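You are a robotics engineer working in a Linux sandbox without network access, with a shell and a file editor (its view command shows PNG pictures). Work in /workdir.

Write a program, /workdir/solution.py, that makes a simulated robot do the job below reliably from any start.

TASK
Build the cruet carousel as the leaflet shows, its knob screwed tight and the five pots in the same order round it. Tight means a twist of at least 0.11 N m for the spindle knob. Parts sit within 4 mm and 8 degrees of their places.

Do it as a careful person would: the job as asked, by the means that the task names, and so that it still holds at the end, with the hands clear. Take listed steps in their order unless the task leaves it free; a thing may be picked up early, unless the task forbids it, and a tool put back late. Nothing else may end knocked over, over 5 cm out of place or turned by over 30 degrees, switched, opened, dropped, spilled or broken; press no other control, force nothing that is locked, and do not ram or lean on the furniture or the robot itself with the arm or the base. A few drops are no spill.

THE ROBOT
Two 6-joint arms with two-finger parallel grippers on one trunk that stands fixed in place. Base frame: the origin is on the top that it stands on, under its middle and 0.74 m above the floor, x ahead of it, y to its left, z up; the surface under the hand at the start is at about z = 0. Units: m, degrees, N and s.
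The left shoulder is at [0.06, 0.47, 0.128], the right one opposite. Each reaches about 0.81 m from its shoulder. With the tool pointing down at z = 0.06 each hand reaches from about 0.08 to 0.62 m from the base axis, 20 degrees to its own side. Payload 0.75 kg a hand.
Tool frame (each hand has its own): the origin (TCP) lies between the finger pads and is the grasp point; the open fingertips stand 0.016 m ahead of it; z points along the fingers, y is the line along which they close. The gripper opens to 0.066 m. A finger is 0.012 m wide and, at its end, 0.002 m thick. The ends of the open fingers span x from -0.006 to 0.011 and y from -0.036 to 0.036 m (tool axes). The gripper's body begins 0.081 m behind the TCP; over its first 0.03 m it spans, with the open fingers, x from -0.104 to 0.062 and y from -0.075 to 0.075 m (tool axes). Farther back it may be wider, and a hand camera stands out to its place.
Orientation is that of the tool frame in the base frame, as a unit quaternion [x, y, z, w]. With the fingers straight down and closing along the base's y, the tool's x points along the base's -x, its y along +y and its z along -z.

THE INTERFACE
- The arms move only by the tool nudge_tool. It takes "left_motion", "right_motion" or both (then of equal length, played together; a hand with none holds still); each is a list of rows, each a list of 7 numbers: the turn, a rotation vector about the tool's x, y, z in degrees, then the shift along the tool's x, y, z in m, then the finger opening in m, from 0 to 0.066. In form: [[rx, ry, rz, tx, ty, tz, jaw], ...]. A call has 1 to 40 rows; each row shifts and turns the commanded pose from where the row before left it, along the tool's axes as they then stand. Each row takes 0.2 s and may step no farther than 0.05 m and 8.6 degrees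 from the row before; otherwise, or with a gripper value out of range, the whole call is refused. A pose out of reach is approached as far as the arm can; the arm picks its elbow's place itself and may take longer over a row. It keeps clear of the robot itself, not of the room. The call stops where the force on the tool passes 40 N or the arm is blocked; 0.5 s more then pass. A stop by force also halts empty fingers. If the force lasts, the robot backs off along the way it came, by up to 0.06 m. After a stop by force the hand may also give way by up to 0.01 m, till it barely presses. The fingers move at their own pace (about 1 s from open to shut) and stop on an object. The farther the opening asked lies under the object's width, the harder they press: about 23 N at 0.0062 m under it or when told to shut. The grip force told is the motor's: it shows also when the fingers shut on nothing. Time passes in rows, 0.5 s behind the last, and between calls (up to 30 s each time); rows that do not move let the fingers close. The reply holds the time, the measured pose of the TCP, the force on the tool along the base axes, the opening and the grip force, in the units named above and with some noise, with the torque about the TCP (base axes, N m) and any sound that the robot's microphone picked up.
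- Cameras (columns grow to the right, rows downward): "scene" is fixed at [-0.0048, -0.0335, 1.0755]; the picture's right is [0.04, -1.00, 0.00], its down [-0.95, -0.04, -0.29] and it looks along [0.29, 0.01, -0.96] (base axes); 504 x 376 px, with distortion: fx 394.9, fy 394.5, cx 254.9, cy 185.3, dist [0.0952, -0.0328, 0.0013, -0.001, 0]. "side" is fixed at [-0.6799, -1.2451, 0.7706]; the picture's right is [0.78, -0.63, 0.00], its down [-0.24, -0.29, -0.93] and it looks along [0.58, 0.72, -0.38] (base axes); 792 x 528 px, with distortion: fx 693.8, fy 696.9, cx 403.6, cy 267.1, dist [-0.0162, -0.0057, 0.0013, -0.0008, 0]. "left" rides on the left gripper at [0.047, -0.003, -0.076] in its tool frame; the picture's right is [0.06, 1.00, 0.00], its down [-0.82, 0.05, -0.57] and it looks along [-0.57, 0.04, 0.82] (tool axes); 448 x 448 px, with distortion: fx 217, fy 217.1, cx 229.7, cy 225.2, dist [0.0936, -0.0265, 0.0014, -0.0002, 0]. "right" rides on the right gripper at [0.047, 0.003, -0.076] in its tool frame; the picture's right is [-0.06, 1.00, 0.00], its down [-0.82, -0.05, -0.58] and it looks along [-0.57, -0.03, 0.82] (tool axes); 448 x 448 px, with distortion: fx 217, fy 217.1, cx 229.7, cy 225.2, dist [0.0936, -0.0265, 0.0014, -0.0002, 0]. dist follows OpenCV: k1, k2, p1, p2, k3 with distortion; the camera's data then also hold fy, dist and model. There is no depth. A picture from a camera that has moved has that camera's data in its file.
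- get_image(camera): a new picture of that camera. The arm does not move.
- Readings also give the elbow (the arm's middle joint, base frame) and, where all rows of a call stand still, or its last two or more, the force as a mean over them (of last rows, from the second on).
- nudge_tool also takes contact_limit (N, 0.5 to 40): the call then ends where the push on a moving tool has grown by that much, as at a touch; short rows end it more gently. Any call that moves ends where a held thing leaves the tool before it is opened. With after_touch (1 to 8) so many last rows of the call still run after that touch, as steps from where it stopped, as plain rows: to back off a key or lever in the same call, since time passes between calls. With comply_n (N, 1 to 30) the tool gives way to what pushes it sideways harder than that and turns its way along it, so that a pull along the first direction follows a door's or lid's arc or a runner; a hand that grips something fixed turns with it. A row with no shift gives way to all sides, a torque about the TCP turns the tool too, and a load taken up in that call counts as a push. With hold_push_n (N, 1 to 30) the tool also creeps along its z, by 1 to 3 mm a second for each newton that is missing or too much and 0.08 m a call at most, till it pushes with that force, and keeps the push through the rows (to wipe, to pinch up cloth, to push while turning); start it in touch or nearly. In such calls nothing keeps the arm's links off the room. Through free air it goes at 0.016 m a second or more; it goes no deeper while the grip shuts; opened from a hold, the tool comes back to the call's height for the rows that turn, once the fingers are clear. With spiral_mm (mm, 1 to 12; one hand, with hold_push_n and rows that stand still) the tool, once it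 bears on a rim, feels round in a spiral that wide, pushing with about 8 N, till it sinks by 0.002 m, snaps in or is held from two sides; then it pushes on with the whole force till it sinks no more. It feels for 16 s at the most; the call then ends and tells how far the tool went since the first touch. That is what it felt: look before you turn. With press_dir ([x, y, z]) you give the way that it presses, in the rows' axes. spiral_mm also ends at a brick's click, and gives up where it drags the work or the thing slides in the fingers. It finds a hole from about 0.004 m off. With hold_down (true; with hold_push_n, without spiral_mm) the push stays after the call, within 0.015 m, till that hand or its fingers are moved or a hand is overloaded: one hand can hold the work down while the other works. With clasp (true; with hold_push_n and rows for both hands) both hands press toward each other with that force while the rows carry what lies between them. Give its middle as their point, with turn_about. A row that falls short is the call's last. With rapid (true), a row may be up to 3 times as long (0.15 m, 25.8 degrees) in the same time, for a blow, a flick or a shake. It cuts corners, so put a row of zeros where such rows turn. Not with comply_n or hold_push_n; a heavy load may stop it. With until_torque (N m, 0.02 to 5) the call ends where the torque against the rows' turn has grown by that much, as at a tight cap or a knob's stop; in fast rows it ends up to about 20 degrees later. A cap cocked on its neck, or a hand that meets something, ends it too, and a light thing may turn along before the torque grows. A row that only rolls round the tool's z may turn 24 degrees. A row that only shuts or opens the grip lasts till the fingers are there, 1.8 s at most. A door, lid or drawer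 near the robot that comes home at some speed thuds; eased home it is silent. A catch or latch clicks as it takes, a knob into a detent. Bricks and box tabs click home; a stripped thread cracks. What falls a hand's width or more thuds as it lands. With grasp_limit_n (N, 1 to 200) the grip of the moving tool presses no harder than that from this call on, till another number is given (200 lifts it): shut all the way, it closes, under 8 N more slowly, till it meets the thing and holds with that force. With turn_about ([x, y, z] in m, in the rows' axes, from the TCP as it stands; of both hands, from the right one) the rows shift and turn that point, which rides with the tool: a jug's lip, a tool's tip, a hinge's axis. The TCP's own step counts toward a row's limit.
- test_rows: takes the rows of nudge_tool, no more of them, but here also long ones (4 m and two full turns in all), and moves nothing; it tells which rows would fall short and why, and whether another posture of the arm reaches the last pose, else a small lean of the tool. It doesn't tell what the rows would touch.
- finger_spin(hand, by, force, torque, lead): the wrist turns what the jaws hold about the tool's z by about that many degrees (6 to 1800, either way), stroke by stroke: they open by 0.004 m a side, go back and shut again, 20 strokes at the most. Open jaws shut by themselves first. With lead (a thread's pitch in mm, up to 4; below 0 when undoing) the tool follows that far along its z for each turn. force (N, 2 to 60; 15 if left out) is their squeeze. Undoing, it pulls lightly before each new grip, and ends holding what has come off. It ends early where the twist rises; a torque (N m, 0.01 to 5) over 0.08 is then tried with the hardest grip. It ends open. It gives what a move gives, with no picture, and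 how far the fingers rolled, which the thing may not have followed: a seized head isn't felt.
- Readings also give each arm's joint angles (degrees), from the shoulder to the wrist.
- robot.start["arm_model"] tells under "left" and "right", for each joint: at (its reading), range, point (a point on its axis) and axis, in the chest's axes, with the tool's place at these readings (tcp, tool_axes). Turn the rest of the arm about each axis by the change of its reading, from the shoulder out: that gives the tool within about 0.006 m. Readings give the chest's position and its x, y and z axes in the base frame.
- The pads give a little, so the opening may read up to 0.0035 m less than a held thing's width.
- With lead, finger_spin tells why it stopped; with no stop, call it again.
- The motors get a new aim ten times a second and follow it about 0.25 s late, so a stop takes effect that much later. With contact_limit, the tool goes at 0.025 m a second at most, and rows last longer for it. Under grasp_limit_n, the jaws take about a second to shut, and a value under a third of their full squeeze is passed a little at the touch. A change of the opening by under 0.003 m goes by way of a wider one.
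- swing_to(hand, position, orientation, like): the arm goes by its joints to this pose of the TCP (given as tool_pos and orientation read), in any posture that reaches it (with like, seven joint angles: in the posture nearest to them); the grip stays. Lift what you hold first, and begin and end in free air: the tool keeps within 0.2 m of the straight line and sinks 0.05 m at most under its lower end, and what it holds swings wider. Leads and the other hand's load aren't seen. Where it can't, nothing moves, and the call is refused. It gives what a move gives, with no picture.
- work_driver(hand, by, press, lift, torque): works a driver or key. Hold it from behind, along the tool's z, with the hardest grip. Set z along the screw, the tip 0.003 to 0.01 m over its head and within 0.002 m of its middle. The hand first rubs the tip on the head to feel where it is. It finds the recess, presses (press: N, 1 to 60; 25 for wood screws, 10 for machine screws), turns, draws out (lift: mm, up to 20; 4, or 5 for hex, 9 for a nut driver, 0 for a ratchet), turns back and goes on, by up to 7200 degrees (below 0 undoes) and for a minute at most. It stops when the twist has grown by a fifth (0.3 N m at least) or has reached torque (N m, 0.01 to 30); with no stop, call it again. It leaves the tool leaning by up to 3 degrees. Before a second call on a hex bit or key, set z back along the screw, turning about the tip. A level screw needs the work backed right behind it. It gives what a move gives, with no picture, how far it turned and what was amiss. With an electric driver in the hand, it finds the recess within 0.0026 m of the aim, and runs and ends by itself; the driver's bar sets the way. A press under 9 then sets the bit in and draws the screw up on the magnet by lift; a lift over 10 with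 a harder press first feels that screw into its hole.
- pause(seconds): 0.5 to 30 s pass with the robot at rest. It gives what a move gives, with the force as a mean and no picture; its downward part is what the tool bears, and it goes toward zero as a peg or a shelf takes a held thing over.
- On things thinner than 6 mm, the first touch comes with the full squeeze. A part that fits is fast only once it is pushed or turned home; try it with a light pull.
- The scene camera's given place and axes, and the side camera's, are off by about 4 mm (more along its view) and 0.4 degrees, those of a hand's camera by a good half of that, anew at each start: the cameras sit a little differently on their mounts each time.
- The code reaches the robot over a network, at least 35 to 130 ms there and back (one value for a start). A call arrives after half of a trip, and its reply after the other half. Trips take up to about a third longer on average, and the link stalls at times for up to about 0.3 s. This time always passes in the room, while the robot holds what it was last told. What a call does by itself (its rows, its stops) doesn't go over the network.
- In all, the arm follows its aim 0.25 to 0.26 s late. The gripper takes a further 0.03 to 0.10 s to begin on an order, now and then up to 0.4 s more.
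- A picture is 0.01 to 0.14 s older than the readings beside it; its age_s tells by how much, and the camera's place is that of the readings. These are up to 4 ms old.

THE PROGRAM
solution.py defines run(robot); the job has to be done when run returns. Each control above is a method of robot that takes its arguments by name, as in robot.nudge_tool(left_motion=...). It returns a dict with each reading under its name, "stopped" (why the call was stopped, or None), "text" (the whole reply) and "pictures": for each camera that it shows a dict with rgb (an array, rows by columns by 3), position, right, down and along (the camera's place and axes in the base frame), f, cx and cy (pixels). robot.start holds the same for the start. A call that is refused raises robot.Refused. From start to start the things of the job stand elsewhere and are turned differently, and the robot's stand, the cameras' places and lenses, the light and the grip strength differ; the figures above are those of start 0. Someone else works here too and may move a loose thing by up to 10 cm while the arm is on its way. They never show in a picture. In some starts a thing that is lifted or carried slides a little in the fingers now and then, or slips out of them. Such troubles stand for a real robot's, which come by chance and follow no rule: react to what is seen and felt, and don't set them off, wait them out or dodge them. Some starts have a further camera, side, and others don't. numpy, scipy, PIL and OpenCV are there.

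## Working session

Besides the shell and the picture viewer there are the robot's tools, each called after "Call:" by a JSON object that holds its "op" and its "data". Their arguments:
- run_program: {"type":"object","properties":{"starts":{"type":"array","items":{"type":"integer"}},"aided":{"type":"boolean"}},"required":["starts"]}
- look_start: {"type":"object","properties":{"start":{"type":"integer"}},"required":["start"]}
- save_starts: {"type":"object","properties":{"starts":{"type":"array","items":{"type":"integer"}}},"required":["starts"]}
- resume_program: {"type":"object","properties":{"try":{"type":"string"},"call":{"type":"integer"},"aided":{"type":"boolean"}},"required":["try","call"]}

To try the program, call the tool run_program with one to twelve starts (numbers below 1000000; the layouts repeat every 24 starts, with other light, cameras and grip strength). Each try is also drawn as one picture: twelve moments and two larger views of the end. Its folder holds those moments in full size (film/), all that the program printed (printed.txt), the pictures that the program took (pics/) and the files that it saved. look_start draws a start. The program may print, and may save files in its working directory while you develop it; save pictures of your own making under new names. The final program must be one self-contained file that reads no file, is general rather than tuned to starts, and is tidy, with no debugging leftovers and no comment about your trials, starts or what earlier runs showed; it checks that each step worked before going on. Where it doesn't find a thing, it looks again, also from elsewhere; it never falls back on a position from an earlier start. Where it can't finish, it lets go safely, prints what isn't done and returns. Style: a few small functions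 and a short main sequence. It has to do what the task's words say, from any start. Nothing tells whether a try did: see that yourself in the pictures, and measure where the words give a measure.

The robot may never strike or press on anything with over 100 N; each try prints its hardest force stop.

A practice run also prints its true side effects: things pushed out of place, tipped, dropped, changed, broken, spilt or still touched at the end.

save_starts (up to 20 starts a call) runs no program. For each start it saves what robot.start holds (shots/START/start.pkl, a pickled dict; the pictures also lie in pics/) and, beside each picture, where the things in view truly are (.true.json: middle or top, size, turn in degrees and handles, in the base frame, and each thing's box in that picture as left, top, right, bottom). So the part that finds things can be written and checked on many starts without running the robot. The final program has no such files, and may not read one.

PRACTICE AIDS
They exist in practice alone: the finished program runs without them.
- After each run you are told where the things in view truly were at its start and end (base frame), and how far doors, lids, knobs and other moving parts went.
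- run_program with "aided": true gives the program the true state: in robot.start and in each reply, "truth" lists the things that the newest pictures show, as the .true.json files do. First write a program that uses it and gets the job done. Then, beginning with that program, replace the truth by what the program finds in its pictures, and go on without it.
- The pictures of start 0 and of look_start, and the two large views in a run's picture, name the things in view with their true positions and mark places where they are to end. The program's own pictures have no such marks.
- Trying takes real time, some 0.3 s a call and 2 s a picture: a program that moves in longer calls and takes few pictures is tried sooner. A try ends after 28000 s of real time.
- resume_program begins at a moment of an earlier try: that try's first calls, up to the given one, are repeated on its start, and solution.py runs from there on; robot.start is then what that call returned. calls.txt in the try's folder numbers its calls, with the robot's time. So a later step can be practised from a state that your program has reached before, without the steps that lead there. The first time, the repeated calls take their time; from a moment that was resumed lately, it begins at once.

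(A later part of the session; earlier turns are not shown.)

```bash
cd /workdir && cat src/c_arm.py src/d_plan.py
```

```text
# ---------------------------------------------------------------- moving an arm

# A soft joint comes to rest beside its aim by a + b * lever + way * (c + d * |lever|) + e * lever degrees, where way
# is the sign of its last motion and e stands for the load. These are first guesses; each move refines them.
LAG = np.array([[0, 0, -0.17, 0, 0], [0.45, 2.5, -0.42, -1.7, 0], [0.15, 0, -0.55, 0, 0],
                [0, 0, -0.18, 0, 0], [0.15, 0, -0.25, 0, 0], [0, 0, -0.25, 0, 0]]) * DEG
LAG_DOUBT = np.array([[0.05, 0, 0.08, 0, 0], [0.3, 1.2, 0.2, 0.8, 1.5], [0.3, 1.0, 0.2, 0.5, 1.5],
                      [0.1, 0.5, 0.1, 0, 1.5], [0.15, 1.0, 0.1, 0, 1.5], [0.1, 0, 0.1, 0, 0]]) * DEG
LAG_SCATTER = np.array([0.07, 0.2, 0.3, 0.15, 0.25, 0.2]) * DEG
# What the readings may be off by: six joint angles, the sag of shoulder and elbow, the camera's mount.
ERROR_DOUBT = np.array([2.5 * DEG] * 6 + [1.0 * DEG] * 2 + [0.3 * DEG] * 3 + [2 * MM] * 3)
WIDE = 0.066
PARKED = np.array([0, -22, 75, 0, 105, 0]) * DEG


def lag_terms(q, way):
    lever = levers(q)
    return np.stack([np.ones_like(lever), lever, way, way * np.abs(lever), lever], -1)


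def true_joints(q, errors):
    return q + errors[:6] + levers(q) * np.r_[0, errors[6:8], 0, 0, 0]


class Arm:
    """One arm, with what is known of its readings' errors and of its joints' friction."""

    def __init__(self, robot, side):
        self.robot, self.side = robot, side
        self.errors, self.sightings = np.zeros(len(ERROR_DOUBT)), []
        self.lag, self.lag_doubt = LAG.copy(), LAG_DOUBT[:, None] ** 2 * np.eye(5)
        self.way, self.jaw = np.zeros(6), WIDE
        self.carry(None)
        self.take(robot.start)
        self.lose_aim()
        self.mount = inv(tool_at(side, self.read)) @ camera_pose(robot.start['pictures'][side])

    def take(self, reply):
        """Notes the readings; the rounded joint angles are refined by the tool's position."""
        q = np.array(reply[self.side + '_joint angles'])[[0, 1, 3, 4, 5, 6]] * READING_SIGN[self.side] * DEG
        places = tool_at(self.side, q + np.vstack([np.zeros(6), 1e-5 * np.eye(6)]))[:, :3, 3]
        slope = (places[1:] - places[0]).T / 1e-5
        miss = reply[self.side + '_tool_pos'] - places[0]
        self.read = q + slope.T @ np.linalg.solve(slope @ slope.T + 0.01 * np.eye(3), miss)
        self.width, self.reply = reply[self.side + '_grip_width'], reply

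    @property
    def q(self):
        return true_joints(self.read, self.errors)

    @property
    def tool(self):
        return tool_at(self.side, self.q)

    def lose_aim(self):
        """After a stop the commanded pose is only roughly known."""
        self.aim, self.aim_known = self.read.copy(), False
        self.way, self.turned_at = np.zeros(6), self.read.copy()

    def expected_lag(self, q):
        return np.sum(self.lag * lag_terms(q, self.way), 1)

    def restore_aim(self):
        """In free air: commands the present pose anew, so that rows start from a known pose."""
        if not self.aim_known:
            self.lose_aim()
            self.aim = self.read - self.expected_lag(self.read)
            pose = tool_at(self.side, self.aim)
            self.take(self.robot.swing_to(hand=self.side, position=pose[:3, 3].tolist(),
                                          orientation=Rotation.from_matrix(pose[:3, :3]).as_quat().tolist()))
            self.aim_known = True

    def nudge(self, rows, **options):
        self.take(self.robot.nudge_tool(**{self.side + '_motion': np.asarray(rows).tolist()}, **options))
        return self.reply

    def aims_along(self, path):
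        """The joint aims that carry the soft joints along the path. A joint that hardly moves keeps its present lag."""
        aims, farthest = [], self.read
        surplus = self.read - self.aim - self.expected_lag(self.read)
        for q in 2 * path - self.errors[:6] - true_joints(path - self.errors[:6], self.errors):
            turns = ((q - farthest) * self.way <= 0) & (np.abs(q - farthest) > LAG_SCATTER / 2)
            self.way = np.where(turns, np.sign(q - farthest), self.way)
            self.turned_at = np.where(turns, farthest, self.turned_at)
            farthest = np.where((q - farthest) * self.way > 0, q, farthest)
            surplus = np.where(turns, 0, surplus)
            aims.append(q - self.expected_lag(q) - surplus * np.exp(-np.abs(q - self.read) / (0.6 * DEG)))
        return aims

    def rows_through(self, aims):
        poses = [tool_at(self.side, self.aim)]
        for a, b in zip([self.aim] + aims, aims):
            change = difference(tool_at(self.side, b), poses[-1])
            count = int(max(norm(change[:3]) / (8.2 * DEG), norm(change[3:]) / 0.047)) + 1
            poses += list(tool_at(self.side, np.linspace(a, b, count + 1)[1:]))
        steps = inv(poses[:-1]) @ poses[1:]
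        return np.c_[Rotation.from_matrix(steps[:, :3, :3]).as_rotvec(degrees=True), steps[:, :3, 3],
                     np.full(len(steps), self.jaw)]

    def follow(self, path, touching=False):
        """Moves through the joint angles of the path, one row for each."""
        aims = self.aims_along(np.reshape(path, (-1, 6)))
        rows = self.rows_through(aims)
        for first in range(0, len(rows), 40):
            reply = self.nudge(rows[first:first + 40])
            if reply['stopped'] or 'out of reach' in reply['text']:
                self.lose_aim()
                raise Failed(f"the {self.side} arm was stopped: {reply['stopped'] or 'out of reach'}")
        self.aim = aims[-1]
        if self.aim_known and not touching:
            self.learn_lag()

    def learn_lag(self):
        """One Kalman step for the lag of each joint that has run some way."""
        terms, misses = lag_terms(self.read, self.way), self.read - self.aim - self.expected_lag(self.read)
        for j in np.flatnonzero((self.read - self.turned_at) * self.way > 0.7 * DEG):
            doubt = self.lag_doubt[j] + np.diag(LAG_DOUBT[j] ** 2) / 200
            gain = doubt @ terms[j] / (terms[j] @ doubt @ terms[j] + LAG_SCATTER[j] ** 2)
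            self.lag[j] += gain * misses[j]
            self.lag_doubt[j] = doubt - np.outer(gain, terms[j] @ doubt)

    def carry(self, thing, in_hand=None):
        """Notes a new load, or none; its share of the lag is learnt afresh."""
        self.held, self.in_hand = thing, in_hand
        self.lag[:, 4] = self.lag_doubt[:, 4] = self.lag_doubt[:, :, 4] = 0
        if thing:
            self.lag_doubt[:, 4, 4] = (LAG_DOUBT[:, 4] * WEIGHT.get(thing.kind, 0)) ** 2

    def set_jaw(self, opening):
        self.jaw = opening
        self.nudge([[0] * 6 + [opening]])

    def roll(self, angle, step, **options):
        """Turns the wrist alone, in rows of at most the given step."""
        count = int(abs(angle) / step) + 1
        reply = self.nudge([[0, 0, angle / count / DEG, 0, 0, 0, self.jaw]] * count, **options)
        self.aim[5] += angle
        if reply['stopped']:
            self.lose_aim()
        return reply

    def press(self, force, **options):
        """Lets the tool creep straight down till it pushes with the force."""
        self.nudge([[0] * 6 + [self.jaw]] * 2, hold_push_n=force, press_dir=(-self.tool[Z, :3]).tolist(), **options)
        self.lose_aim()

    def line(self, goal, step=0.012):
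        """Joint angles along the straight way from here to the goal pose, ending gently."""
        change = difference(goal, self.tool)
        count = int(max(norm(change[3:]), 0.1 * norm(change[:3])) / step) + 2
        share = 1 - np.linspace(1, 0, count + 1)[1:, None] ** 1.5
        path = joints_for(self.side, moved(self.tool, share * change), stretch=True)
        if np.isnan(path).any():
            raise Failed(f'the {self.side} arm does not reach')
        return path

    def trim(self, goal, within):
        """Takes out what is left of the level offset from the goal, by the waist and the wrist alone."""
        light = np.eye(6)[[0, 3, 4]]
        for _ in range(3):
            miss = (goal - self.tool)[:2, 3]
            if norm(miss) < within:
                break
            slope = (tool_at(self.side, self.q + 1e-5 * light) - self.tool)[:, :2, 3].T / 1e-5
            self.follow(self.q + 0.8 * np.linalg.pinv(slope) @ miss @ light, touching=True)


# ---------------------------------------------------------------- planning

JOINT_PACE = np.array([0.5, 0.5, 0.35, 0.2, 0.25, 0.12])       # rough tool travel for a radian of each joint


@dataclass(eq=False)
class Seat:
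    """A place for a part, in the frame of the thing that holds it (None: the table)."""
    holder: Thing
    local: np.ndarray
    cost: float = 0.0

    @property
    def pose(self):
        return self.holder.pose @ self.local if self.holder else self.local


@dataclass(eq=False)
class Choice:
    """One way to take a part to a seat; pick is the tool's pose at the part."""
    thing: Thing
    arm: Arm
    grip: Grip
    pick: np.ndarray
    seat: Seat
    cost: float


class World:
    """The arms and the things, as last seen."""

    def __init__(self, robot):
        self.robot, self.things = robot, []
        self.arms = [Arm(robot, side) for side in SHOULDER]
        self.chance = np.random.default_rng(0)

    def all(self, *kinds):
        return [thing for thing in self.things if thing.kind in kinds]

    def one(self, kind):
        if not self.all(kind):
            raise Failed(f'the {kind} was not found')
        return self.all(kind)[0]

    def other(self, arm):
        return self.arms[arm is self.arms[0]]

    def solids(self, *but):
        """What stands in the way. The walls are taken to stand close behind the outermost things."""
        held = [arm.held for arm in self.arms]
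        far, left = np.max([(0.61, 0.52)] + [thing.pose[:2, 3] for thing in self.all(*GRIPS)], 0) / MM
        room = [block(4000, 4000, -100, 0), block(200, 4000, 0, 2000, far + 170), block(4000, 200, 0, 2000, 0, left + 190)]
        return room + list(POLE) + MOUNTS + [solid for thing in self.things
                                             if thing not in but and thing not in held for solid in thing.solids]

    def gaps(self, arm, q, opening, load=np.zeros((0, 3)), but=()):
        """The arm's clearance in each posture; far below 0 for those out of reach."""
        gap, good = np.full(len(q), -1.0), in_range(q)
        if good.any():
            gap[good] = clearance(*robot_balls(arm.side, q[good], opening, load), self.solids(*but))
        return gap


def strain(q):
    """A cost for postures near the end of a joint's range."""
    slack = np.minimum(q - JOINT_MIN, JOINT_MAX - q) / DEG
    return np.nan_to_num(np.sum(np.clip(1 - slack / 20, 0, 1) ** 2, -1) * 2, nan=np.inf)


def travel_between(a, b):
    return norm((a - b) * JOINT_PACE, axis=-1)


def legs_through(arm, waypoints):
    """Dense joint angles through the waypoints. A held part keeps its axis as level as it is at the ends."""
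    legs = [np.linspace(a, b, int(travel_between(a, b) / 0.008) + 2) for a, b in zip(waypoints, waypoints[1:])]
    if arm.held and arm.held.kind != 'roller':
        for i, leg in enumerate(legs):
            tools = tool_at(arm.side, leg)
            axes = (tools @ arm.in_hand)[:, :3, Z]
            if min(axes[0, Z], axes[-1, Z]) > 0.95:
                wanted = np.linspace(axes[0], axes[-1], len(leg))
                wrists = moved(tools @ shift(z=-HAND), np.c_[turn_between(axes, wanted), np.zeros((len(leg), 3))])
                legs[i] = joints_for(arm.side, wrists @ shift(z=HAND))
    return legs


def is_clear(world, arm, legs, margin, but):
    """Whether the way keeps the margin, which may shrink toward ends that are tight themselves."""
    path = np.vstack(legs)
    steps = travel_between(path[1:], path[:-1])
    if not np.all(steps < 0.04):
        return False
    load = apply(arm.in_hand, surface_points(SOLIDS[arm.held.kind])) if arm.held else np.zeros((0, 3))
    centres, radii = robot_balls(arm.side, path, max(arm.width, arm.jaw), load)
    gap = clearance(centres, radii, world.solids(*but))
    run = np.r_[0, np.cumsum(steps)]
    needed = np.minimum(min(gap[0], 0.01) + 0.15 * run, min(gap[-1], 0.01) + 0.15 * (run[-1] - run)) - 1.5 * MM
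    return np.all(gap >= np.minimum(needed, margin))


def route(world, arm, start, goal, margin=0.02, but=()):
    """Legs from one posture to another: straight, over a raised way, or by a detour."""
    def raised(q, height):
        return joints_for(arm.side, shift(z=height) @ tool_at(arm.side, q), stretch=True)

    heights = (0, 0.03, 0.06, 0.1, 0.15, 0.22)
    ways = [[raised(q, h) for q, h in zip((start, goal), pair) if h] for pair in sorted(product(heights, heights), key=sum)]
    for _ in range(80):
        a, b = (raised(q, world.chance.choice(heights[1:5])) for q in (start, goal))
        via = a + (b - a) * world.chance.uniform(0.2, 0.8) + world.chance.normal(size=6) * (15, 12, 15, 0, 0, 0) * DEG
        via[4] += np.sum((a + b)[[1, 2, 4]]) / 2 - np.sum(via[[1, 2, 4]])
        if arm.held and in_range(via):
            pose = tool_at(arm.side, via)
            axes = (tool_at(arm.side, np.array([via, b])) @ arm.in_hand)[:, :3, Z]
            via = joints_for(arm.side, moved(pose, np.r_[turn_between(*axes) * (axes[1, Z] > 0.95), 0, 0, 0]), True)
        ways.append([a, via, b])
    for way in ways:
        if not np.isnan(way).any():
            legs = legs_through(arm, [start] + way + [goal])
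            if is_clear(world, arm, legs, margin, but):
                return legs
    raise Failed(f'no free way for the {arm.side} arm')


def paced(side, leg, stride):
    """Picks from a dense leg one posture for each row, so that the tool starts and stops gently."""
    tools = tool_at(side, leg)
    change = difference(tools[1:], tools[:-1])
    run = np.r_[0, np.cumsum(np.maximum(norm(change[:, 3:], axis=1), norm(change[:, :3], axis=1) * stride / (7.5 * DEG)))]
    count = int(np.ceil(run[-1] / stride)) + 1
    strides = np.minimum(1, 0.5 * np.minimum(np.arange(count) + 1, count - np.arange(count)))
    stops = np.cumsum(strides) / strides.sum() * run[-1]
    return np.stack([np.interp(stops, run, angles) for angles in leg.T], 1)


def travel(world, arm, goal, lead_in=np.zeros((0, 6)), but=()):
    """Takes the arm to the goal posture by a free way, after the given first rows."""
    legs = route(world, arm, lead_in[-1] if len(lead_in) else arm.q, goal, but=but)
    if not len(lead_in):
        arm.restore_aim()
    stride = 0.03 if arm.held and arm.held.kind != 'roller' else 0.042
    arm.follow(np.vstack([lead_in] + [paced(arm.side, leg, stride) for leg in legs]))


def make_room(world, arm):
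    """Parks the other arm."""
    other = world.other(arm)
    if travel_between(other.q, PARKED) > 0.1:
        travel(world, other, PARKED)


def viewpoint(world, arm, target, range_, near):
    """The free posture nearest to the given one from which the hand's camera has the target in plain view."""
    target = np.asarray(target, float)
    bearing = np.arctan2(*(target - SHOULDER[arm.side])[[Y, X]])
    lean, roll, far = map(np.array, zip(*product(np.arange(-30, 61, 10), np.arange(-150, 151, 15), (1, 1.15, 1.4))))
    sight = arm.mount[:3, 3] + range_ * far[:, None] * (-np.sin(8 * DEG), 0, np.cos(8 * DEG))
    tools = shift(*target) @ rot(Z, bearing) @ rot(Y, -lean * DEG) @ DOWN @ rot(Z, roll * DEG) @ shift(*-sight.T)
    q = joints_for(arm.side, tools)
    cost = travel_between(q, near) * 10 + strain(q) + np.abs(lean) / 60 + 3 * (far - 1)
    cost += 30 * np.clip(0.115 - tools[:, Z, 3], 0, None)
    best = np.argsort(cost)[:120]
    best = best[world.gaps(arm, q[best], WIDE) > 0.02]
    if not len(best):
        raise Failed(f'the {arm.side} arm has no view of the place')
    return q[best[0]]


# ---------------------------------------------------------------- choosing a grip

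HOVER = {'roller': 0.023, 'platter': 0.068, 'knob': 0.015, 'lid': 0.016}
BACK_OFF = 0.055
AWKWARD = 12            # a cost above which other ways are tried


def hover_height(kind):
    return HOVER.get(kind, 0.018)


def turned_poses(kind, pose):
    """All poses in which the round part looks the same."""
    poses = pose @ rot(Z, around(48 if kind == 'roller' else 24))
    return np.vstack([poses, poses @ DOWN]) if kind == 'roller' else poses


def stand_costs(world, arm, thing, grip, tools, opening, but):
    """What it costs to have the tool at these poses, to lift it from there and to back off from there."""
    cost, good = np.full(len(tools), np.inf), np.flatnonzero(tools[:, Z, Z] < -0.5)
    q = joints_for(arm.side, tools[good])
    above = joints_for(arm.side, shift(z=hover_height(thing.kind)) @ tools[good])
    good, q, above = (a[in_range(q) & in_range(above)] for a in (good, q, above))
    gap = np.minimum(world.gaps(arm, q, opening, but=but), world.gaps(arm, above, grip.width, but=but))
    for back in (0.3, 0.6, 1):
        behind = joints_for(arm.side, tools[good] @ shift(z=-back * BACK_OFF), stretch=True)
        gap = np.minimum(gap, world.gaps(arm, behind, opening, but=but))
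    lean = np.arccos(np.clip(-tools[good, Z, Z], -1, 1))
    tight = np.where(gap > 0.5 * MM, 12 * np.exp(-gap / (2 * MM)) + np.exp(-gap / (8 * MM)), np.inf)
    cost[good] = tight + strain(q) + strain(above) + (lean / (25 * DEG)) ** 2 + 0.2 * np.abs(q[:, 5])
    return cost


def best_put(world, arm, thing, grip, seats, near=None):
    """The cheapest way to hold the gripped thing in one of the seats: cost, seat and the tool's pose."""
    ends = np.array([turned_poses(thing.kind, seat.pose) for seat in seats])
    tools = shift(z=grip.drop) @ ends.reshape(-1, 4, 4) @ grip.pose
    outward = (ends - world.one('base').pose)[..., :2, 3].reshape(-1, 2)
    camera_outside = np.sum(tools[:, :2, X] * outward, 1).clip(-0.07, 0.07) / 0.07
    holder = [world.one('base')] if thing.kind == 'platter' else []
    cost = (stand_costs(world, arm, thing, grip, tools, grip.width + 0.008, [thing] + holder)
            + np.repeat([seat.cost for seat in seats], ends.shape[1]) + camera_outside)
    if near is not None:
        cost += np.minimum(norm(difference(tools, near)[:, :3], axis=1) / (5 * DEG), 4)
    best = np.argmin(cost)
    return cost[best], seats[best // ends.shape[1]], tools[best]


def choices(world, thing, seats, arms=None):
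    """Ways to take the thing to one of the seats, the best first."""
    found, poses = [], turned_poses(thing.kind, thing.pose)
    for arm, grip in product(arms or world.arms, grips_of(thing.kind)):
        picks = poses @ grip.pose
        costs = stand_costs(world, arm, thing, grip, picks, grip.opening, [thing])
        if np.isfinite(costs).any():
            cost, seat, _ = best_put(world, arm, thing, grip, seats)
            if np.isfinite(cost):
                found.append(Choice(thing, arm, grip, picks[np.argmin(costs)], seat, grip.cost + costs.min() + cost))
    return sorted(found, key=lambda choice: choice.cost)


def free_spots(world, thing, count=4):
    """Seats on the bare table, near its middle and well away from everything else."""
    hub = world.one('base').pose[:3, 3]
    spots = np.array([(x, y, 0.012) for x in np.arange(0.07, 0.52, 0.02) for y in np.arange(-0.2, 0.46, 0.02)])
    room = np.min([distance(solid, spots) for solid in world.solids(thing)[1:]], 0)
    cost = 20 * np.abs(spots[:, Y]) + 8 * spots[:, X] + 100 * np.clip(0.075 - room, 0, None)
    cost[(room < 0.035) | (norm(spots - hub, axis=1) < 0.145)] = np.inf
    seats = []
    while len(seats) < count and np.isfinite(cost).any():
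        spot = spots[np.argmin(cost)]
        seats.append(Seat(None, shift(*spot[:2]), cost.min() / 2))
        cost[norm(spots - spot, axis=1) < 0.06] = np.inf
    if thing.kind == 'roller':
        lying = shift(z=12 * MM) @ rot(Z, around(6) / 2) @ rot(Y, np.pi / 2)
        return [Seat(None, seat.local @ pose, seat.cost) for seat in seats for pose in lying]
    return seats


def by_relay(world, thing, seats):
    """The best first leg of a way that sets the thing down on the table and grips it anew; its cost is that of both."""
    start, found = thing.pose, []
    for spot in free_spots(world, thing, 2 if thing.kind == 'roller' else 4):
        for first in choices(world, thing, [spot])[:1]:
            thing.pose = spot.pose
            for second in choices(world, thing, seats)[:1]:
                first.cost += second.cost
                found.append(first)
            thing.pose = start
    return sorted(found, key=lambda choice: choice.cost)


def ways_for(world, thing, seats):
    """Ways to the seats, the best first: straight there or, if that is awkward, by way of the table."""
    found = choices(world, thing, seats)
    if not found or found[0].cost - found[0].seat.cost > AWKWARD:
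        found = sorted(found + by_relay(world, thing, seats), key=lambda choice: choice.cost)
    return found


def next_move(world, thing, seats):
    """The move that brings the thing nearer to its seat; it may be that of a loose neighbour which is in the way."""
    found = ways_for(world, thing, seats)
    if not found or found[0].cost - found[0].seat.cost > AWKWARD:
        everything = world.things
        loose = [other for other in world.all(*GRIPS) if not other.fitted and other is not thing]
        world.things = [other for other in everything if other not in loose]
        freed = ways_for(world, thing, seats)
        world.things = everything
        if freed and (not found or freed[0].cost < found[0].cost - 6):
            arm, stands = freed[0].arm, freed[0].pick @ shift(z=-BACK_OFF * np.linspace(0, 1, 4))
            balls = robot_balls(arm.side, joints_for(arm.side, stands, stretch=True), freed[0].grip.opening)
            gap, other = min(((clearance(*balls, other.solids).min(), other) for other in loose), key=lambda pair: pair[0])
            if gap < 4 * MM:
                found = choices(world, other, free_spots(world, other))[:1] + found
    if not found:
        raise Failed(f'no grip on the {thing.kind} is free')
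    return found[0]


def fork_seats(base):
    seat = shift(FORK_RADIUS * MM, 0, AXLE_HEIGHT * MM) @ rot(Y, np.pi / 2)
    return [Seat(base, rot(Z, angle) @ seat) for angle in around(6)]


def ring_seats(platter):
    """The five rings, clockwise from above."""
    return [Seat(platter, rot(Z, -angle) @ shift(RING_RADIUS * MM, 0, 6 * MM)) for angle in around(5)]
```

```bash
cd /workdir && cat src/e_see.py src/g_job.py
```

```text
# ---------------------------------------------------------------- outlines in pictures (sizes in mm)

def lathe(*profile, count=40, x=0, y=0):
    """Corner points of a convex turned piece; the profile holds pairs of radius and height."""
    a = around(count)
    return np.vstack([np.stack([x + r * np.cos(a), y + r * np.sin(a), z + 0 * a], 1) for r, z in profile]) * MM


def prism(x0, x1, *section):
    return np.array([(x, y, z) for x in (x0, x1) for y, z in section]) * MM


def fork(x, foot, block_top, top):
    """A post with two prongs, as three convex pieces."""
    return [prism(x - 2.7, x + 2.7, (-7.3, foot), (7.3, foot), (7.3, block_top), (-7.3, block_top))] + [
        prism(x - 2.7, x + 2.7, (3.9 * s, block_top), (7.3 * s, block_top), (7.3 * s, top), (5.6 * s, top),
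              (3.9 * s, top - 4.5)) for s in (-1, 1)]


@dataclass(eq=False)
class Layer:
    """Convex pieces whose joint outline shows as a fall (sign 1) or a rise (sign -1) of a cue toward the outside."""
    pieces: list
    cue: str
    sign: int = 1
    step: float = 2.5


RING_PLACES = RING_RADIUS * np.c_[np.cos(around(5)), np.sin(around(5))]
FORKS = Layer([apply(rot(Z, a), piece) for a in around(6) for x in (64.3, 84.4) for piece in fork(x, 17.6, 29.2, 39.15)],
              'brass', step=2)
DISC = Layer([lathe((100, 0), (100, 15.3), (97.7, 17.6), count=120)], 'green', step=4)
SPINDLE = Layer([lathe((5.85, 17.6), (5.85, 92), count=16), lathe((2.8, 92), (2.8, 102), count=16)], 'any', step=3)
PLATE = Layer([lathe((110, 0), (110, 8), count=120)], 'wood', step=4)
RINGS = Layer([lathe((27.7, 14), x=x, y=y) for x, y in RING_PLACES], 'light', step=3)
RING_HOLES = Layer([lathe((25.2, 14), x=x, y=y) for x, y in RING_PLACES], 'light', -1, step=3)
PLATTER = [PLATE, RINGS, RING_HOLES]
FINGER_HULL = np.array([(x, y, z) for z, thick, xs in [(17, 3, (1, 11)), (0, 10, (-7, 13)), (-20, 18, (-18, 16)),
                                                       (-45, 24, (-29, 27))] for x in xs for y in (-1, thick)]) * MM


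def camera_pose(picture):
    pose = shift(*picture['position'])
    pose[:3, :3] = Rotation.from_matrix(np.c_[picture['right'], picture['down'], picture['along']]).as_matrix()
    return pose


class View:
    """A picture with the camera's pose and a mask of the pixels that nothing known hides."""

    def __init__(self, picture, pose):
        self.picture, self.pose = picture, pose
        self.rgb = cv2.GaussianBlur(picture['rgb'].astype(np.float32), (0, 0), 0.6)
        self.free = np.ones(self.rgb.shape[:2], np.uint8)

    def rays(self, points):
        local = (points - self.pose[:3, 3]) @ self.pose[:3, :3]
        return np.clip(local[..., :2] / np.maximum(local[..., 2:], 0.005), -3, 3)

    def pixels(self, points):
        x, y = np.moveaxis(self.rays(points), -1, 0)
        p = self.picture
        k1, k2, p1, p2, k3 = p.get('dist', np.zeros(5))
        r2 = np.minimum(x * x + y * y, 2.2)
        scale = 1 + r2 * (k1 + r2 * (k2 + r2 * k3))
        return np.stack([p['f'] * (x * scale + 2 * p1 * x * y + p2 * (r2 + 2 * x * x)) + p['cx'],
                         p.get('fy', p['f']) * (y * scale + p1 * (r2 + 2 * y * y) + 2 * p2 * x * y) + p['cy']], -1)

    def hide(self, points, margin=2):
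        """Masks the pixels of a convex body."""
        hull = cv2.convexHull(np.round(self.pixels(points)).astype(np.int32))
        cv2.fillConvexPoly(self.free, hull, 0)
        cv2.polylines(self.free, [hull], True, 0, 2 * margin + 1)

    def shows(self, pixels):
        return sample(self.free, pixels, order=0, mode='constant') > 0

    @cached_property
    def cues(self):
        r, g, b = np.moveaxis(self.rgb, -1, 0)
        total = r + g + b + 30
        return {'any': np.log(self.rgb + 20), 'brass': 3 * (r - b) / total, 'green': 8 * (g - r) / total,
                'light': np.log(g + 20), 'wood': 5 * (r - 2 * g + b) / total}


def sample(image, pixels, order=1, mode='nearest'):
    return map_coordinates(image, [pixels[..., 1], pixels[..., 0]], order=order, mode=mode)


def outline(view, layer, pose):
    """Points of the layer's outline in the thing's frame, their pixels and the outward normals there."""
    points, tangents, owners, hulls = [], [], [], []
    for k, piece in enumerate(layer.pieces):
        flat = (view.rays(apply(pose, piece)) * view.picture['f']).astype(np.float32)
        ring = cv2.convexHull(flat, returnPoints=False).ravel()
        hulls.append(flat[ring])
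        sides = np.roll(piece[ring], -1, 0) - piece[ring]
        run = np.r_[0, np.cumsum(norm(np.roll(flat[ring], -1, 0) - flat[ring], axis=1))]
        at = np.interp(np.arange(layer.step / 2, run[-1], layer.step), run, np.arange(len(run)))
        i = np.minimum(at.astype(int), len(ring) - 1)
        points.append(piece[ring][i] + sides[i] * (at - i)[:, None])
        tangents.append(sides[i])
        owners.append(np.full(len(i), k))
    points, tangents, owners = map(np.concatenate, (points, tangents, owners))
    pixels = view.pixels(apply(pose, points))
    along = view.pixels(apply(pose, points + 1e-3 * tangents)) - pixels
    normals = along[:, ::-1] * (1, -1) / (norm(along, axis=1, keepdims=True) + 1e-12)
    keep = view.shows(pixels - 2 * normals) & view.shows(pixels + 2 * normals)
    outside = view.rays(apply(pose, points)) * view.picture['f'] + 1.5 * normals
    for k, hull in enumerate(hulls):
        near = np.flatnonzero(np.all((outside > hull.min(0)) & (outside < hull.max(0)), 1) & (owners != k))
        sides, offsets = np.roll(hull, -1, 0) - hull, outside[near, None] - hull
        keep[near[np.all(sides[:, 0] * offsets[..., 1] >= sides[:, 1] * offsets[..., 0], 1)]] = False
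    return points[keep], pixels[keep], normals[keep]


def edges(view, layer, pose, reach):
    """For each outline point the strongest edge within reach pixels along its normal."""
    points, pixels, normals = outline(view, layer, pose)
    span = np.arange(-reach - 1.5, reach + 1.51, 0.5)
    probes = pixels[:, None] + span[:, None] * normals[:, None]
    cue = view.cues[layer.cue if reach > 2 or layer.cue == 'light' else 'any']
    slopes = np.array([gaussian_filter1d(sample(plane, probes), 1.5, axis=1, order=1)
                       for plane in np.moveaxis(np.atleast_3d(cue), -1, 0)])
    strength = (norm(slopes, axis=0) if cue.ndim == 3 else -layer.sign * slopes[0]) * view.shows(probes)
    i = np.argmax((strength * np.exp(-0.35 * (span / reach) ** 2))[:, 3:-3], 1) + 3
    a, b, c = (strength[np.arange(len(i)), i + d] for d in (-1, 0, 1))
    offsets = span[i] + 0.5 * np.clip(0.5 * (a - c) / np.minimum(a - 2 * b + c, -1e-9), -1, 1)
    return points, pixels + normals * offsets[:, None], normals, np.clip((b - 0.01) / 0.06, 0, 1)


@dataclass
class Fit:
    pose: np.ndarray
    support: float          # the share of the visible outline that lies on an edge
    count: int              # how many outline points were visible
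    information: np.ndarray


def fit(view, layers, prior, doubt, reaches, start=None, axes=np.eye(3)):
    """Moves the layers' outline onto the picture's edges; doubt is that of the prior's turn and shift along the axes."""
    frame = np.kron(np.eye(2), axes)
    stiffness = frame @ np.diag(np.asarray(doubt) ** -2.0) @ frame.T
    pose, trials = prior if start is None else start, np.vstack([np.zeros(6), 1e-5 * np.eye(6)])
    for reach in reaches:
        points, found, normals, weights = map(np.concatenate, zip(*(edges(view, layer, pose, reach) for layer in layers)))
        for _ in range(4):
            misses = np.sum((view.pixels(apply(moved(pose, trials), points)) - found) * normals, -1)
            slope, miss = (misses[1:] - misses[0]) / 1e-5, misses[0]
            scale = max(0.6, reach / 4)
            weighted = slope * weights / (1 + (miss / scale) ** 2) / (2 * scale) ** 2
            information = weighted @ slope.T
            pose = moved(pose, -np.linalg.solve(information + stiffness,
                                                weighted @ miss + stiffness @ difference(pose, prior)))
    support = np.sum((np.abs(miss) < 1) & (weights > 0.15)) / max(len(miss), 1)
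    return Fit(pose, support, len(miss), information)


def best_of(view, poses, cue, inside, outside):
    """Of the poses, the one at which the cue is highest on the inside points and lowest on the outside points."""
    means = []
    for points in (inside, outside):
        pixels = view.pixels(apply(poses, points))
        shown = view.shows(pixels)
        means.append((np.sum(sample(cue, pixels) * shown, 1), shown.sum(1)))
    (high, n), (low, m) = means
    score = (high / np.maximum(n, 1) - low / np.maximum(m, 1)) * np.sqrt(np.minimum(n / len(inside), m / len(outside)))
    return poses[np.argmax(score)], score.max()


def grid_about(pose, half, step):
    span = np.arange(-half, half + step / 2, step)
    return shift(*np.reshape(np.meshgrid(span, span), (2, -1))) @ pose


def fit_base(view, guess, tilt=0.5 * DEG, height=2 * MM, half=0.012):
    """The base near the guess; its turn is the one nearest to the guess's."""
    doubt = [tilt, tilt, 1, 0.05, 0.05, height]
    pose, _ = best_of(view, grid_about(guess, half, 0.004), view.cues['green'], lathe((92, 17.6)), lathe((108, 4)))
    pose = fit(view, [DISC], guess, doubt, (12, 8, 5), pose).pose
    posts = np.vstack([lathe((r, z), count=6) for r in (64.3, 84.4) for z in (24, 30)])
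    pose, _ = best_of(view, pose @ rot(Z, np.arange(-30, 30, 1.5) * DEG), view.cues['brass'], posts, apply(rot(Z, 0.4), posts))
    pose = fit(view, [DISC, FORKS], guess, doubt, (8, 6, 4, 3), pose).pose
    return fit(view, [DISC, FORKS, SPINDLE], guess, doubt, (3, 2, 2), pose)


def fit_platter(view, guess, tilt=0.5 * DEG, height=2 * MM, half=0.012):
    """The platter near the guess; its turn is the one nearest to the guess's."""
    doubt = [tilt, tilt, 1, 0.05, 0.05, height]
    pose, _ = best_of(view, grid_about(guess, half, 0.004), view.cues['wood'], lathe((106, 8)), lathe((116, 0)))
    pose = fit(view, [PLATE], guess, doubt, (10, 6), pose).pose
    on, off = (np.vstack([lathe((r, 14), count=24, x=x, y=y) for x, y in RING_PLACES]) for r in (26.5, 20))
    blurred = cv2.GaussianBlur(view.cues['light'], (0, 0), 2)
    pose, _ = best_of(view, pose @ rot(Z, np.arange(-36, 36, 1.0) * DEG), blurred, on, off)
    return fit(view, PLATTER, guess, doubt, (8, 6, 4, 3, 2, 2), pose)


# ---------------------------------------------------------------- the hands' cameras

def camera_of(side, read, camera, errors):
    """Where a hand's camera truly is, given the readings and the place that they tell for it."""
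    mounted = inv(tool_at(side, read)) @ camera
    return tool_at(side, true_joints(read, errors)) @ moved(mounted, errors[8:])


def look(arm):
    picture = arm.robot.get_image(camera=arm.side)['pictures'][arm.side]
    view = View(picture, camera_of(arm.side, arm.read, camera_pose(picture), arm.errors))
    for side in (1, -1):
        view.hide(apply(arm.tool, (FINGER_HULL + (0, arm.width / 2, 0)) * (1, side, 1)))
    return view


def calibrate(arm, base):
    """Finds the errors of the arm's readings that best explain its sightings of the level base; gives the worst miss."""
    def misses(x):
        pose = shift(*x[-3:-1]) @ base.pose @ rot(Z, x[-1])
        seen = [weight @ difference(camera_of(arm.side, read, camera, x[:-3]) @ relative, pose)
                for read, camera, relative, weight in arm.sightings]
        return np.concatenate(seen + [x / np.r_[ERROR_DOUBT, BASE_DOUBT, BASE_DOUBT, 1]])

    solution = least_squares(misses, np.r_[arm.errors, 0, 0, 0], x_scale=0.01)
    arm.errors = solution.x[:-3]
    return np.abs(solution.fun[:-len(solution.x)]).max()


BASE_DOUBT = 4 * MM


# ---------------------------------------------------------------- looking

def level(pose, height):
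    return shift(*pose[:2, 3], height) @ rot(Z, heading(pose))


def sight_base(world, arm, near, range_):
    """Looks at the base from near the given posture and refines the arm's errors; False if the view does not fit."""
    base = world.one('base')
    travel(world, arm, viewpoint(world, arm, base.pose[:3, 3] + 0.02 * UP, range_, near))
    view = look(arm)
    rough = len(arm.sightings) < 2
    found = fit_base(view, base.pose, (4 if rough else 2) * DEG, (10 if rough else 5) * MM, 0.06 if rough else 0.02)
    note('sight', arm.side, found.support, found.count, difference(found.pose, base.pose))
    if found.support < 0.5:
        return False
    spread = inv(found.information + np.eye(6)) + np.diag([0.15 * DEG] * 3 + [0.5 * MM] * 3) ** 2
    arm.sightings.append((arm.read, camera_pose(view.picture), inv(view.pose) @ found.pose, np.linalg.cholesky(inv(spread)).T))
    base.pose = base.pose @ rot(Z, heading(inv(base.pose) @ found.pose))
    worst = calibrate(arm, base)
    note('cal', worst, arm.errors[:11] / DEG, arm.errors[11:] / MM)
    return worst < 4


def learn_errors(world, arm):
    """Views of the base from several sides tell what the arm's readings are off by, if it stands still meanwhile."""
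    way = 1 if arm.side == 'left' else -1
    views = (60, 0, 0.28), (85, 100 * way, 0.22), (45, 20 * way, 0.2), (85, -100 * way, 0.22)
    for _ in range(3):
        arm.sightings, arm.errors, place = [], 0 * arm.errors, world.one('base').pose
        x, y, _ = place[:3, 3] - SHOULDER[arm.side]
        good = sum(sight_base(world, arm, np.array([np.arctan2(y, x) / DEG, 25, 55, 0, wrist, roll]) * DEG, range_)
                   for wrist, roll, range_ in views)
        survey(world)
        if good >= 3 and apart(world.one('base').pose, place) < 3 * MM:
            return
    raise Failed(f"the {arm.side} hand's camera does not find the base")


def look_at(world, arm, thing, near):
    make_room(world, arm)
    arm.jaw = WIDE
    middle = thing.solids[0][0][:3, 3]
    travel(world, arm, viewpoint(world, arm, middle, 0.26 if thing.kind in ('platter', 'base') else 0.19, near))
    view = look(arm)
    observe(world, arm, view, thing)
    return view


# ---------------------------------------------------------------- handling

NEAR = 0.025
THREAD = 5 * MM         # the knob's way down the thread
STROKE = 145 * DEG      # the wrist turns so far to either side
TIGHT = 0.16            # N m; well over the 0.11 asked for, since the reading is rough


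def pick(world, thing, choice):
    arm, grip = choice.arm, choice.grip
    arm.jaw = grip.opening
    travel(world, arm, joints_for(arm.side, choice.pick @ shift(z=-BACK_OFF), stretch=True))
    planned = thing.pose
    observe(world, arm, look(arm), thing)
    if apart(thing.pose, planned) > 0.008:
        raise Failed(f'the {thing.kind} has been moved')
    choice.pick = shift(*(thing.pose - planned)[:3, 3]) @ choice.pick
    near = tool_at(arm.side, joints_for(arm.side, choice.pick @ shift(z=-NEAR), stretch=True))
    arm.follow(arm.line(near))
    arm.trim(near, 2.5 * MM)
    arm.follow(arm.line(choice.pick), touching=bool(grip.drop))
    note('pick error', difference(arm.tool, choice.pick))
    arm.set_jaw(0)
    note('width', arm.width)
    if not -4 * MM < arm.width - grip.width < 2.5 * MM:
        let_go(arm, grip.opening)
        raise Failed(f'the grip on the {thing.kind} did not take')
    in_hand = inv(arm.tool) @ thing.pose
    arm.carry(thing, shift(y=-in_hand[Y, 3]) @ in_hand)


def let_go(arm, opening):
    """Opens the fingers and draws the hand back along them."""
    if arm.held:
        arm.held.pose = arm.tool @ arm.in_hand
    arm.set_jaw(opening)
    arm.carry(None)
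    arm.follow(arm.line(arm.tool @ shift(z=-BACK_OFF), 0.02))


def bring_over(world, arm, grip, seat):
    """Lifts the held part, brings it over the seat and looks at both. Gives the tool's pose for the seat."""
    thing, goal = arm.held, None
    rise = shift(z=hover_height(thing.kind) + 0.016)
    lift = arm.line(shift(z=0.03) @ arm.tool)
    for _ in range(4):
        planned = goal
        cost, _, goal = best_put(world, arm, thing, replace(grip, pose=inv(arm.in_hand)), [seat], planned)
        if not np.isfinite(cost):
            raise Failed(f'the {thing.kind} does not go to its place as it is held')
        if planned is not None and np.all(np.abs(difference(goal, planned)) < [0.2] * 3 + [0.012] * 3):
            return goal
        travel(world, arm, joints_for(arm.side, rise @ goal, stretch=True), lift)
        lift = lift[:0]
        check_hold(world, arm, look(arm), seat.holder)
    raise Failed(f'the {thing.kind} or its place keeps moving')


def set_down(world, choice, goal):
    arm = choice.arm
    arm.follow(arm.line(shift(z=-1 * MM) @ goal, 0.008), touching=True)
    note('put error', difference(arm.tool, goal))


def slide_on(world, choice, goal):
    """Lowers the platter down the spindle; where it hangs, it feels for the bore."""
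    arm = choice.arm
    arm.follow(arm.line(shift(z=0.044) @ goal, 0.005), touching=True)
    note('touch', difference(arm.tool, goal))
    arm.press(5, spiral_mm=3)
    note('end', difference(arm.tool, goal))


def twist_tight(arm, idle):
    """Turns on slowly while the knob resists; True once the twist is high enough."""
    torques = []
    while arm.q[5] < STROKE + 15 * DEG:
        torques.append(arm.roll(2.5 * DEG, 3 * DEG)[arm.side + '_torque'][Z] - idle)
        if len(torques) > 4 and not 0.03 < np.mean(torques[-4:]) < TIGHT:
            break
    note('twist', idle, np.array(torques))
    return len(torques) > 4 and np.mean(torques[-4:]) >= TIGHT


def screw_on(world, choice, goal):
    """Sets the knob on the stud and turns it, stroke by stroke, till it is tight."""
    arm, axis, idle = choice.arm, (choice.seat.pose @ choice.grip.pose)[:3, 3], [0.04]
    arm.follow(arm.line(shift(z=THREAD - 3 * MM) @ goal, 0.005), touching=True)
    note('touch', difference(arm.tool, goal))
    if (arm.tool - goal)[Z, 3] > THREAD + 1.5 * MM:
        arm.press(5, spiral_mm=3)
        note('spiral', difference(arm.tool, goal))
    for _ in range(12):
        arm.set_jaw(0.046)
        if not arm.aim_known:
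            arm.restore_aim()
            for height in (12 * MM, 2 * MM):
                arm.follow(arm.line(shift(*axis + height * UP) @ rot(Z, heading(arm.tool) + np.pi) @ DOWN), touching=True)
        arm.roll(-STROKE - arm.q[5], 23 * DEG)
        arm.set_jaw(0)
        if arm.width < choice.grip.width - 7 * MM:
            raise Failed('the knob is not on its stud')
        reply = arm.roll(STROKE - arm.q[5], 10 * DEG, until_torque=0.05)
        note('stroke', arm.q[5] / DEG, reply[arm.side + '_torque'][Z], arm.width, (arm.tool[:3, 3] - axis) / MM)
        if not reply['stopped']:
            idle.append(reply[arm.side + '_torque'][Z])
        elif twist_tight(arm, np.median(idle)):
            return
    raise Failed('the knob does not get tight')


def transfer(world, thing, choice, lower=set_down):
    arm, grip = choice.arm, choice.grip
    pick(world, thing, choice)
    goal = bring_over(world, arm, grip, choice.seat)
    arm.follow(arm.line(shift(z=hover_height(thing.kind)) @ goal, 0.006))
    note('before trim', difference(arm.tool, shift(z=hover_height(thing.kind)) @ goal))
    arm.trim(goal, 1 * MM)
    note('hover error', difference(arm.tool, shift(z=hover_height(thing.kind)) @ goal))
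    lower(world, choice, goal)
    let_go(arm, min(grip.width + 0.012, WIDE))


def install(world, thing, seats, lower=set_down):
    """Takes the thing to one of the seats and gives that seat."""
    checkpoint(world, '%d_%s' % (Spy.calls, thing.kind))
    for _ in range(8):
        rough = next_move(world, thing, seats)
        look_at(world, rough.arm, rough.thing, joints_for(rough.arm.side, rough.pick))
        choice = next_move(world, thing, seats)
        if (choice.arm, choice.thing) != (rough.arm, rough.thing):
            continue
        note('choice', choice.thing.kind, choice.arm.side, choice.cost, choice.grip.drop, np.arccos(-choice.pick[Z, Z]) / DEG, choice.seat in seats)
        try:
            transfer(world, choice.thing, choice, lower if choice.seat in seats else set_down)
        except Failed as trouble:
            note('TROUBLE', trouble)
            if choice.arm.held:
                raise
            survey(world)
            continue
        if choice.seat in seats:
            look_at(world, choice.arm, thing, choice.arm.q)
            note('seated', thing.kind, difference(thing.pose, choice.seat.pose)[3:] / MM, thing.pose[:3, Z] @ choice.seat.pose[:3, Z])
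            thing.fitted = True
            return choice.seat
    raise Failed(f'the {thing.kind} did not go to its place')


def fit_rollers(world):
    for roller in sorted(world.all('roller'), key=lambda roller: roller.pose[Y, 3]):
        seats = [seat for seat in fork_seats(world.one('base'))
                 if not any(other.fitted and apart(other.pose, seat.pose) < 0.02 for other in world.all('roller'))]
        if not roller.fitted:
            reach = np.array([apart(seat.pose, shift(*SHOULDER['left'])) for seat in seats])
            for seat, cost in zip(seats, 40 * (reach.max() - reach)):
                seat.cost = cost
            install(world, roller, seats)


def fit_pots(world):
    """The cruets come first, so they get the rings that lie farthest from the arm that brings the pots."""
    rings = ring_seats(world.one('platter'))
    reach = np.array([apart(ring.pose, shift(*SHOULDER['left'])) for ring in rings])
    seats = dict(zip(POTS, np.roll(rings, -np.argmax(reach + np.roll(reach, -1)))))
    for kind in ('vinegar', 'soy', 'pepper', 'salt', 'chilli'):
        if not world.one(kind).fitted:
            install(world, world.one(kind), [seats[kind]])
```

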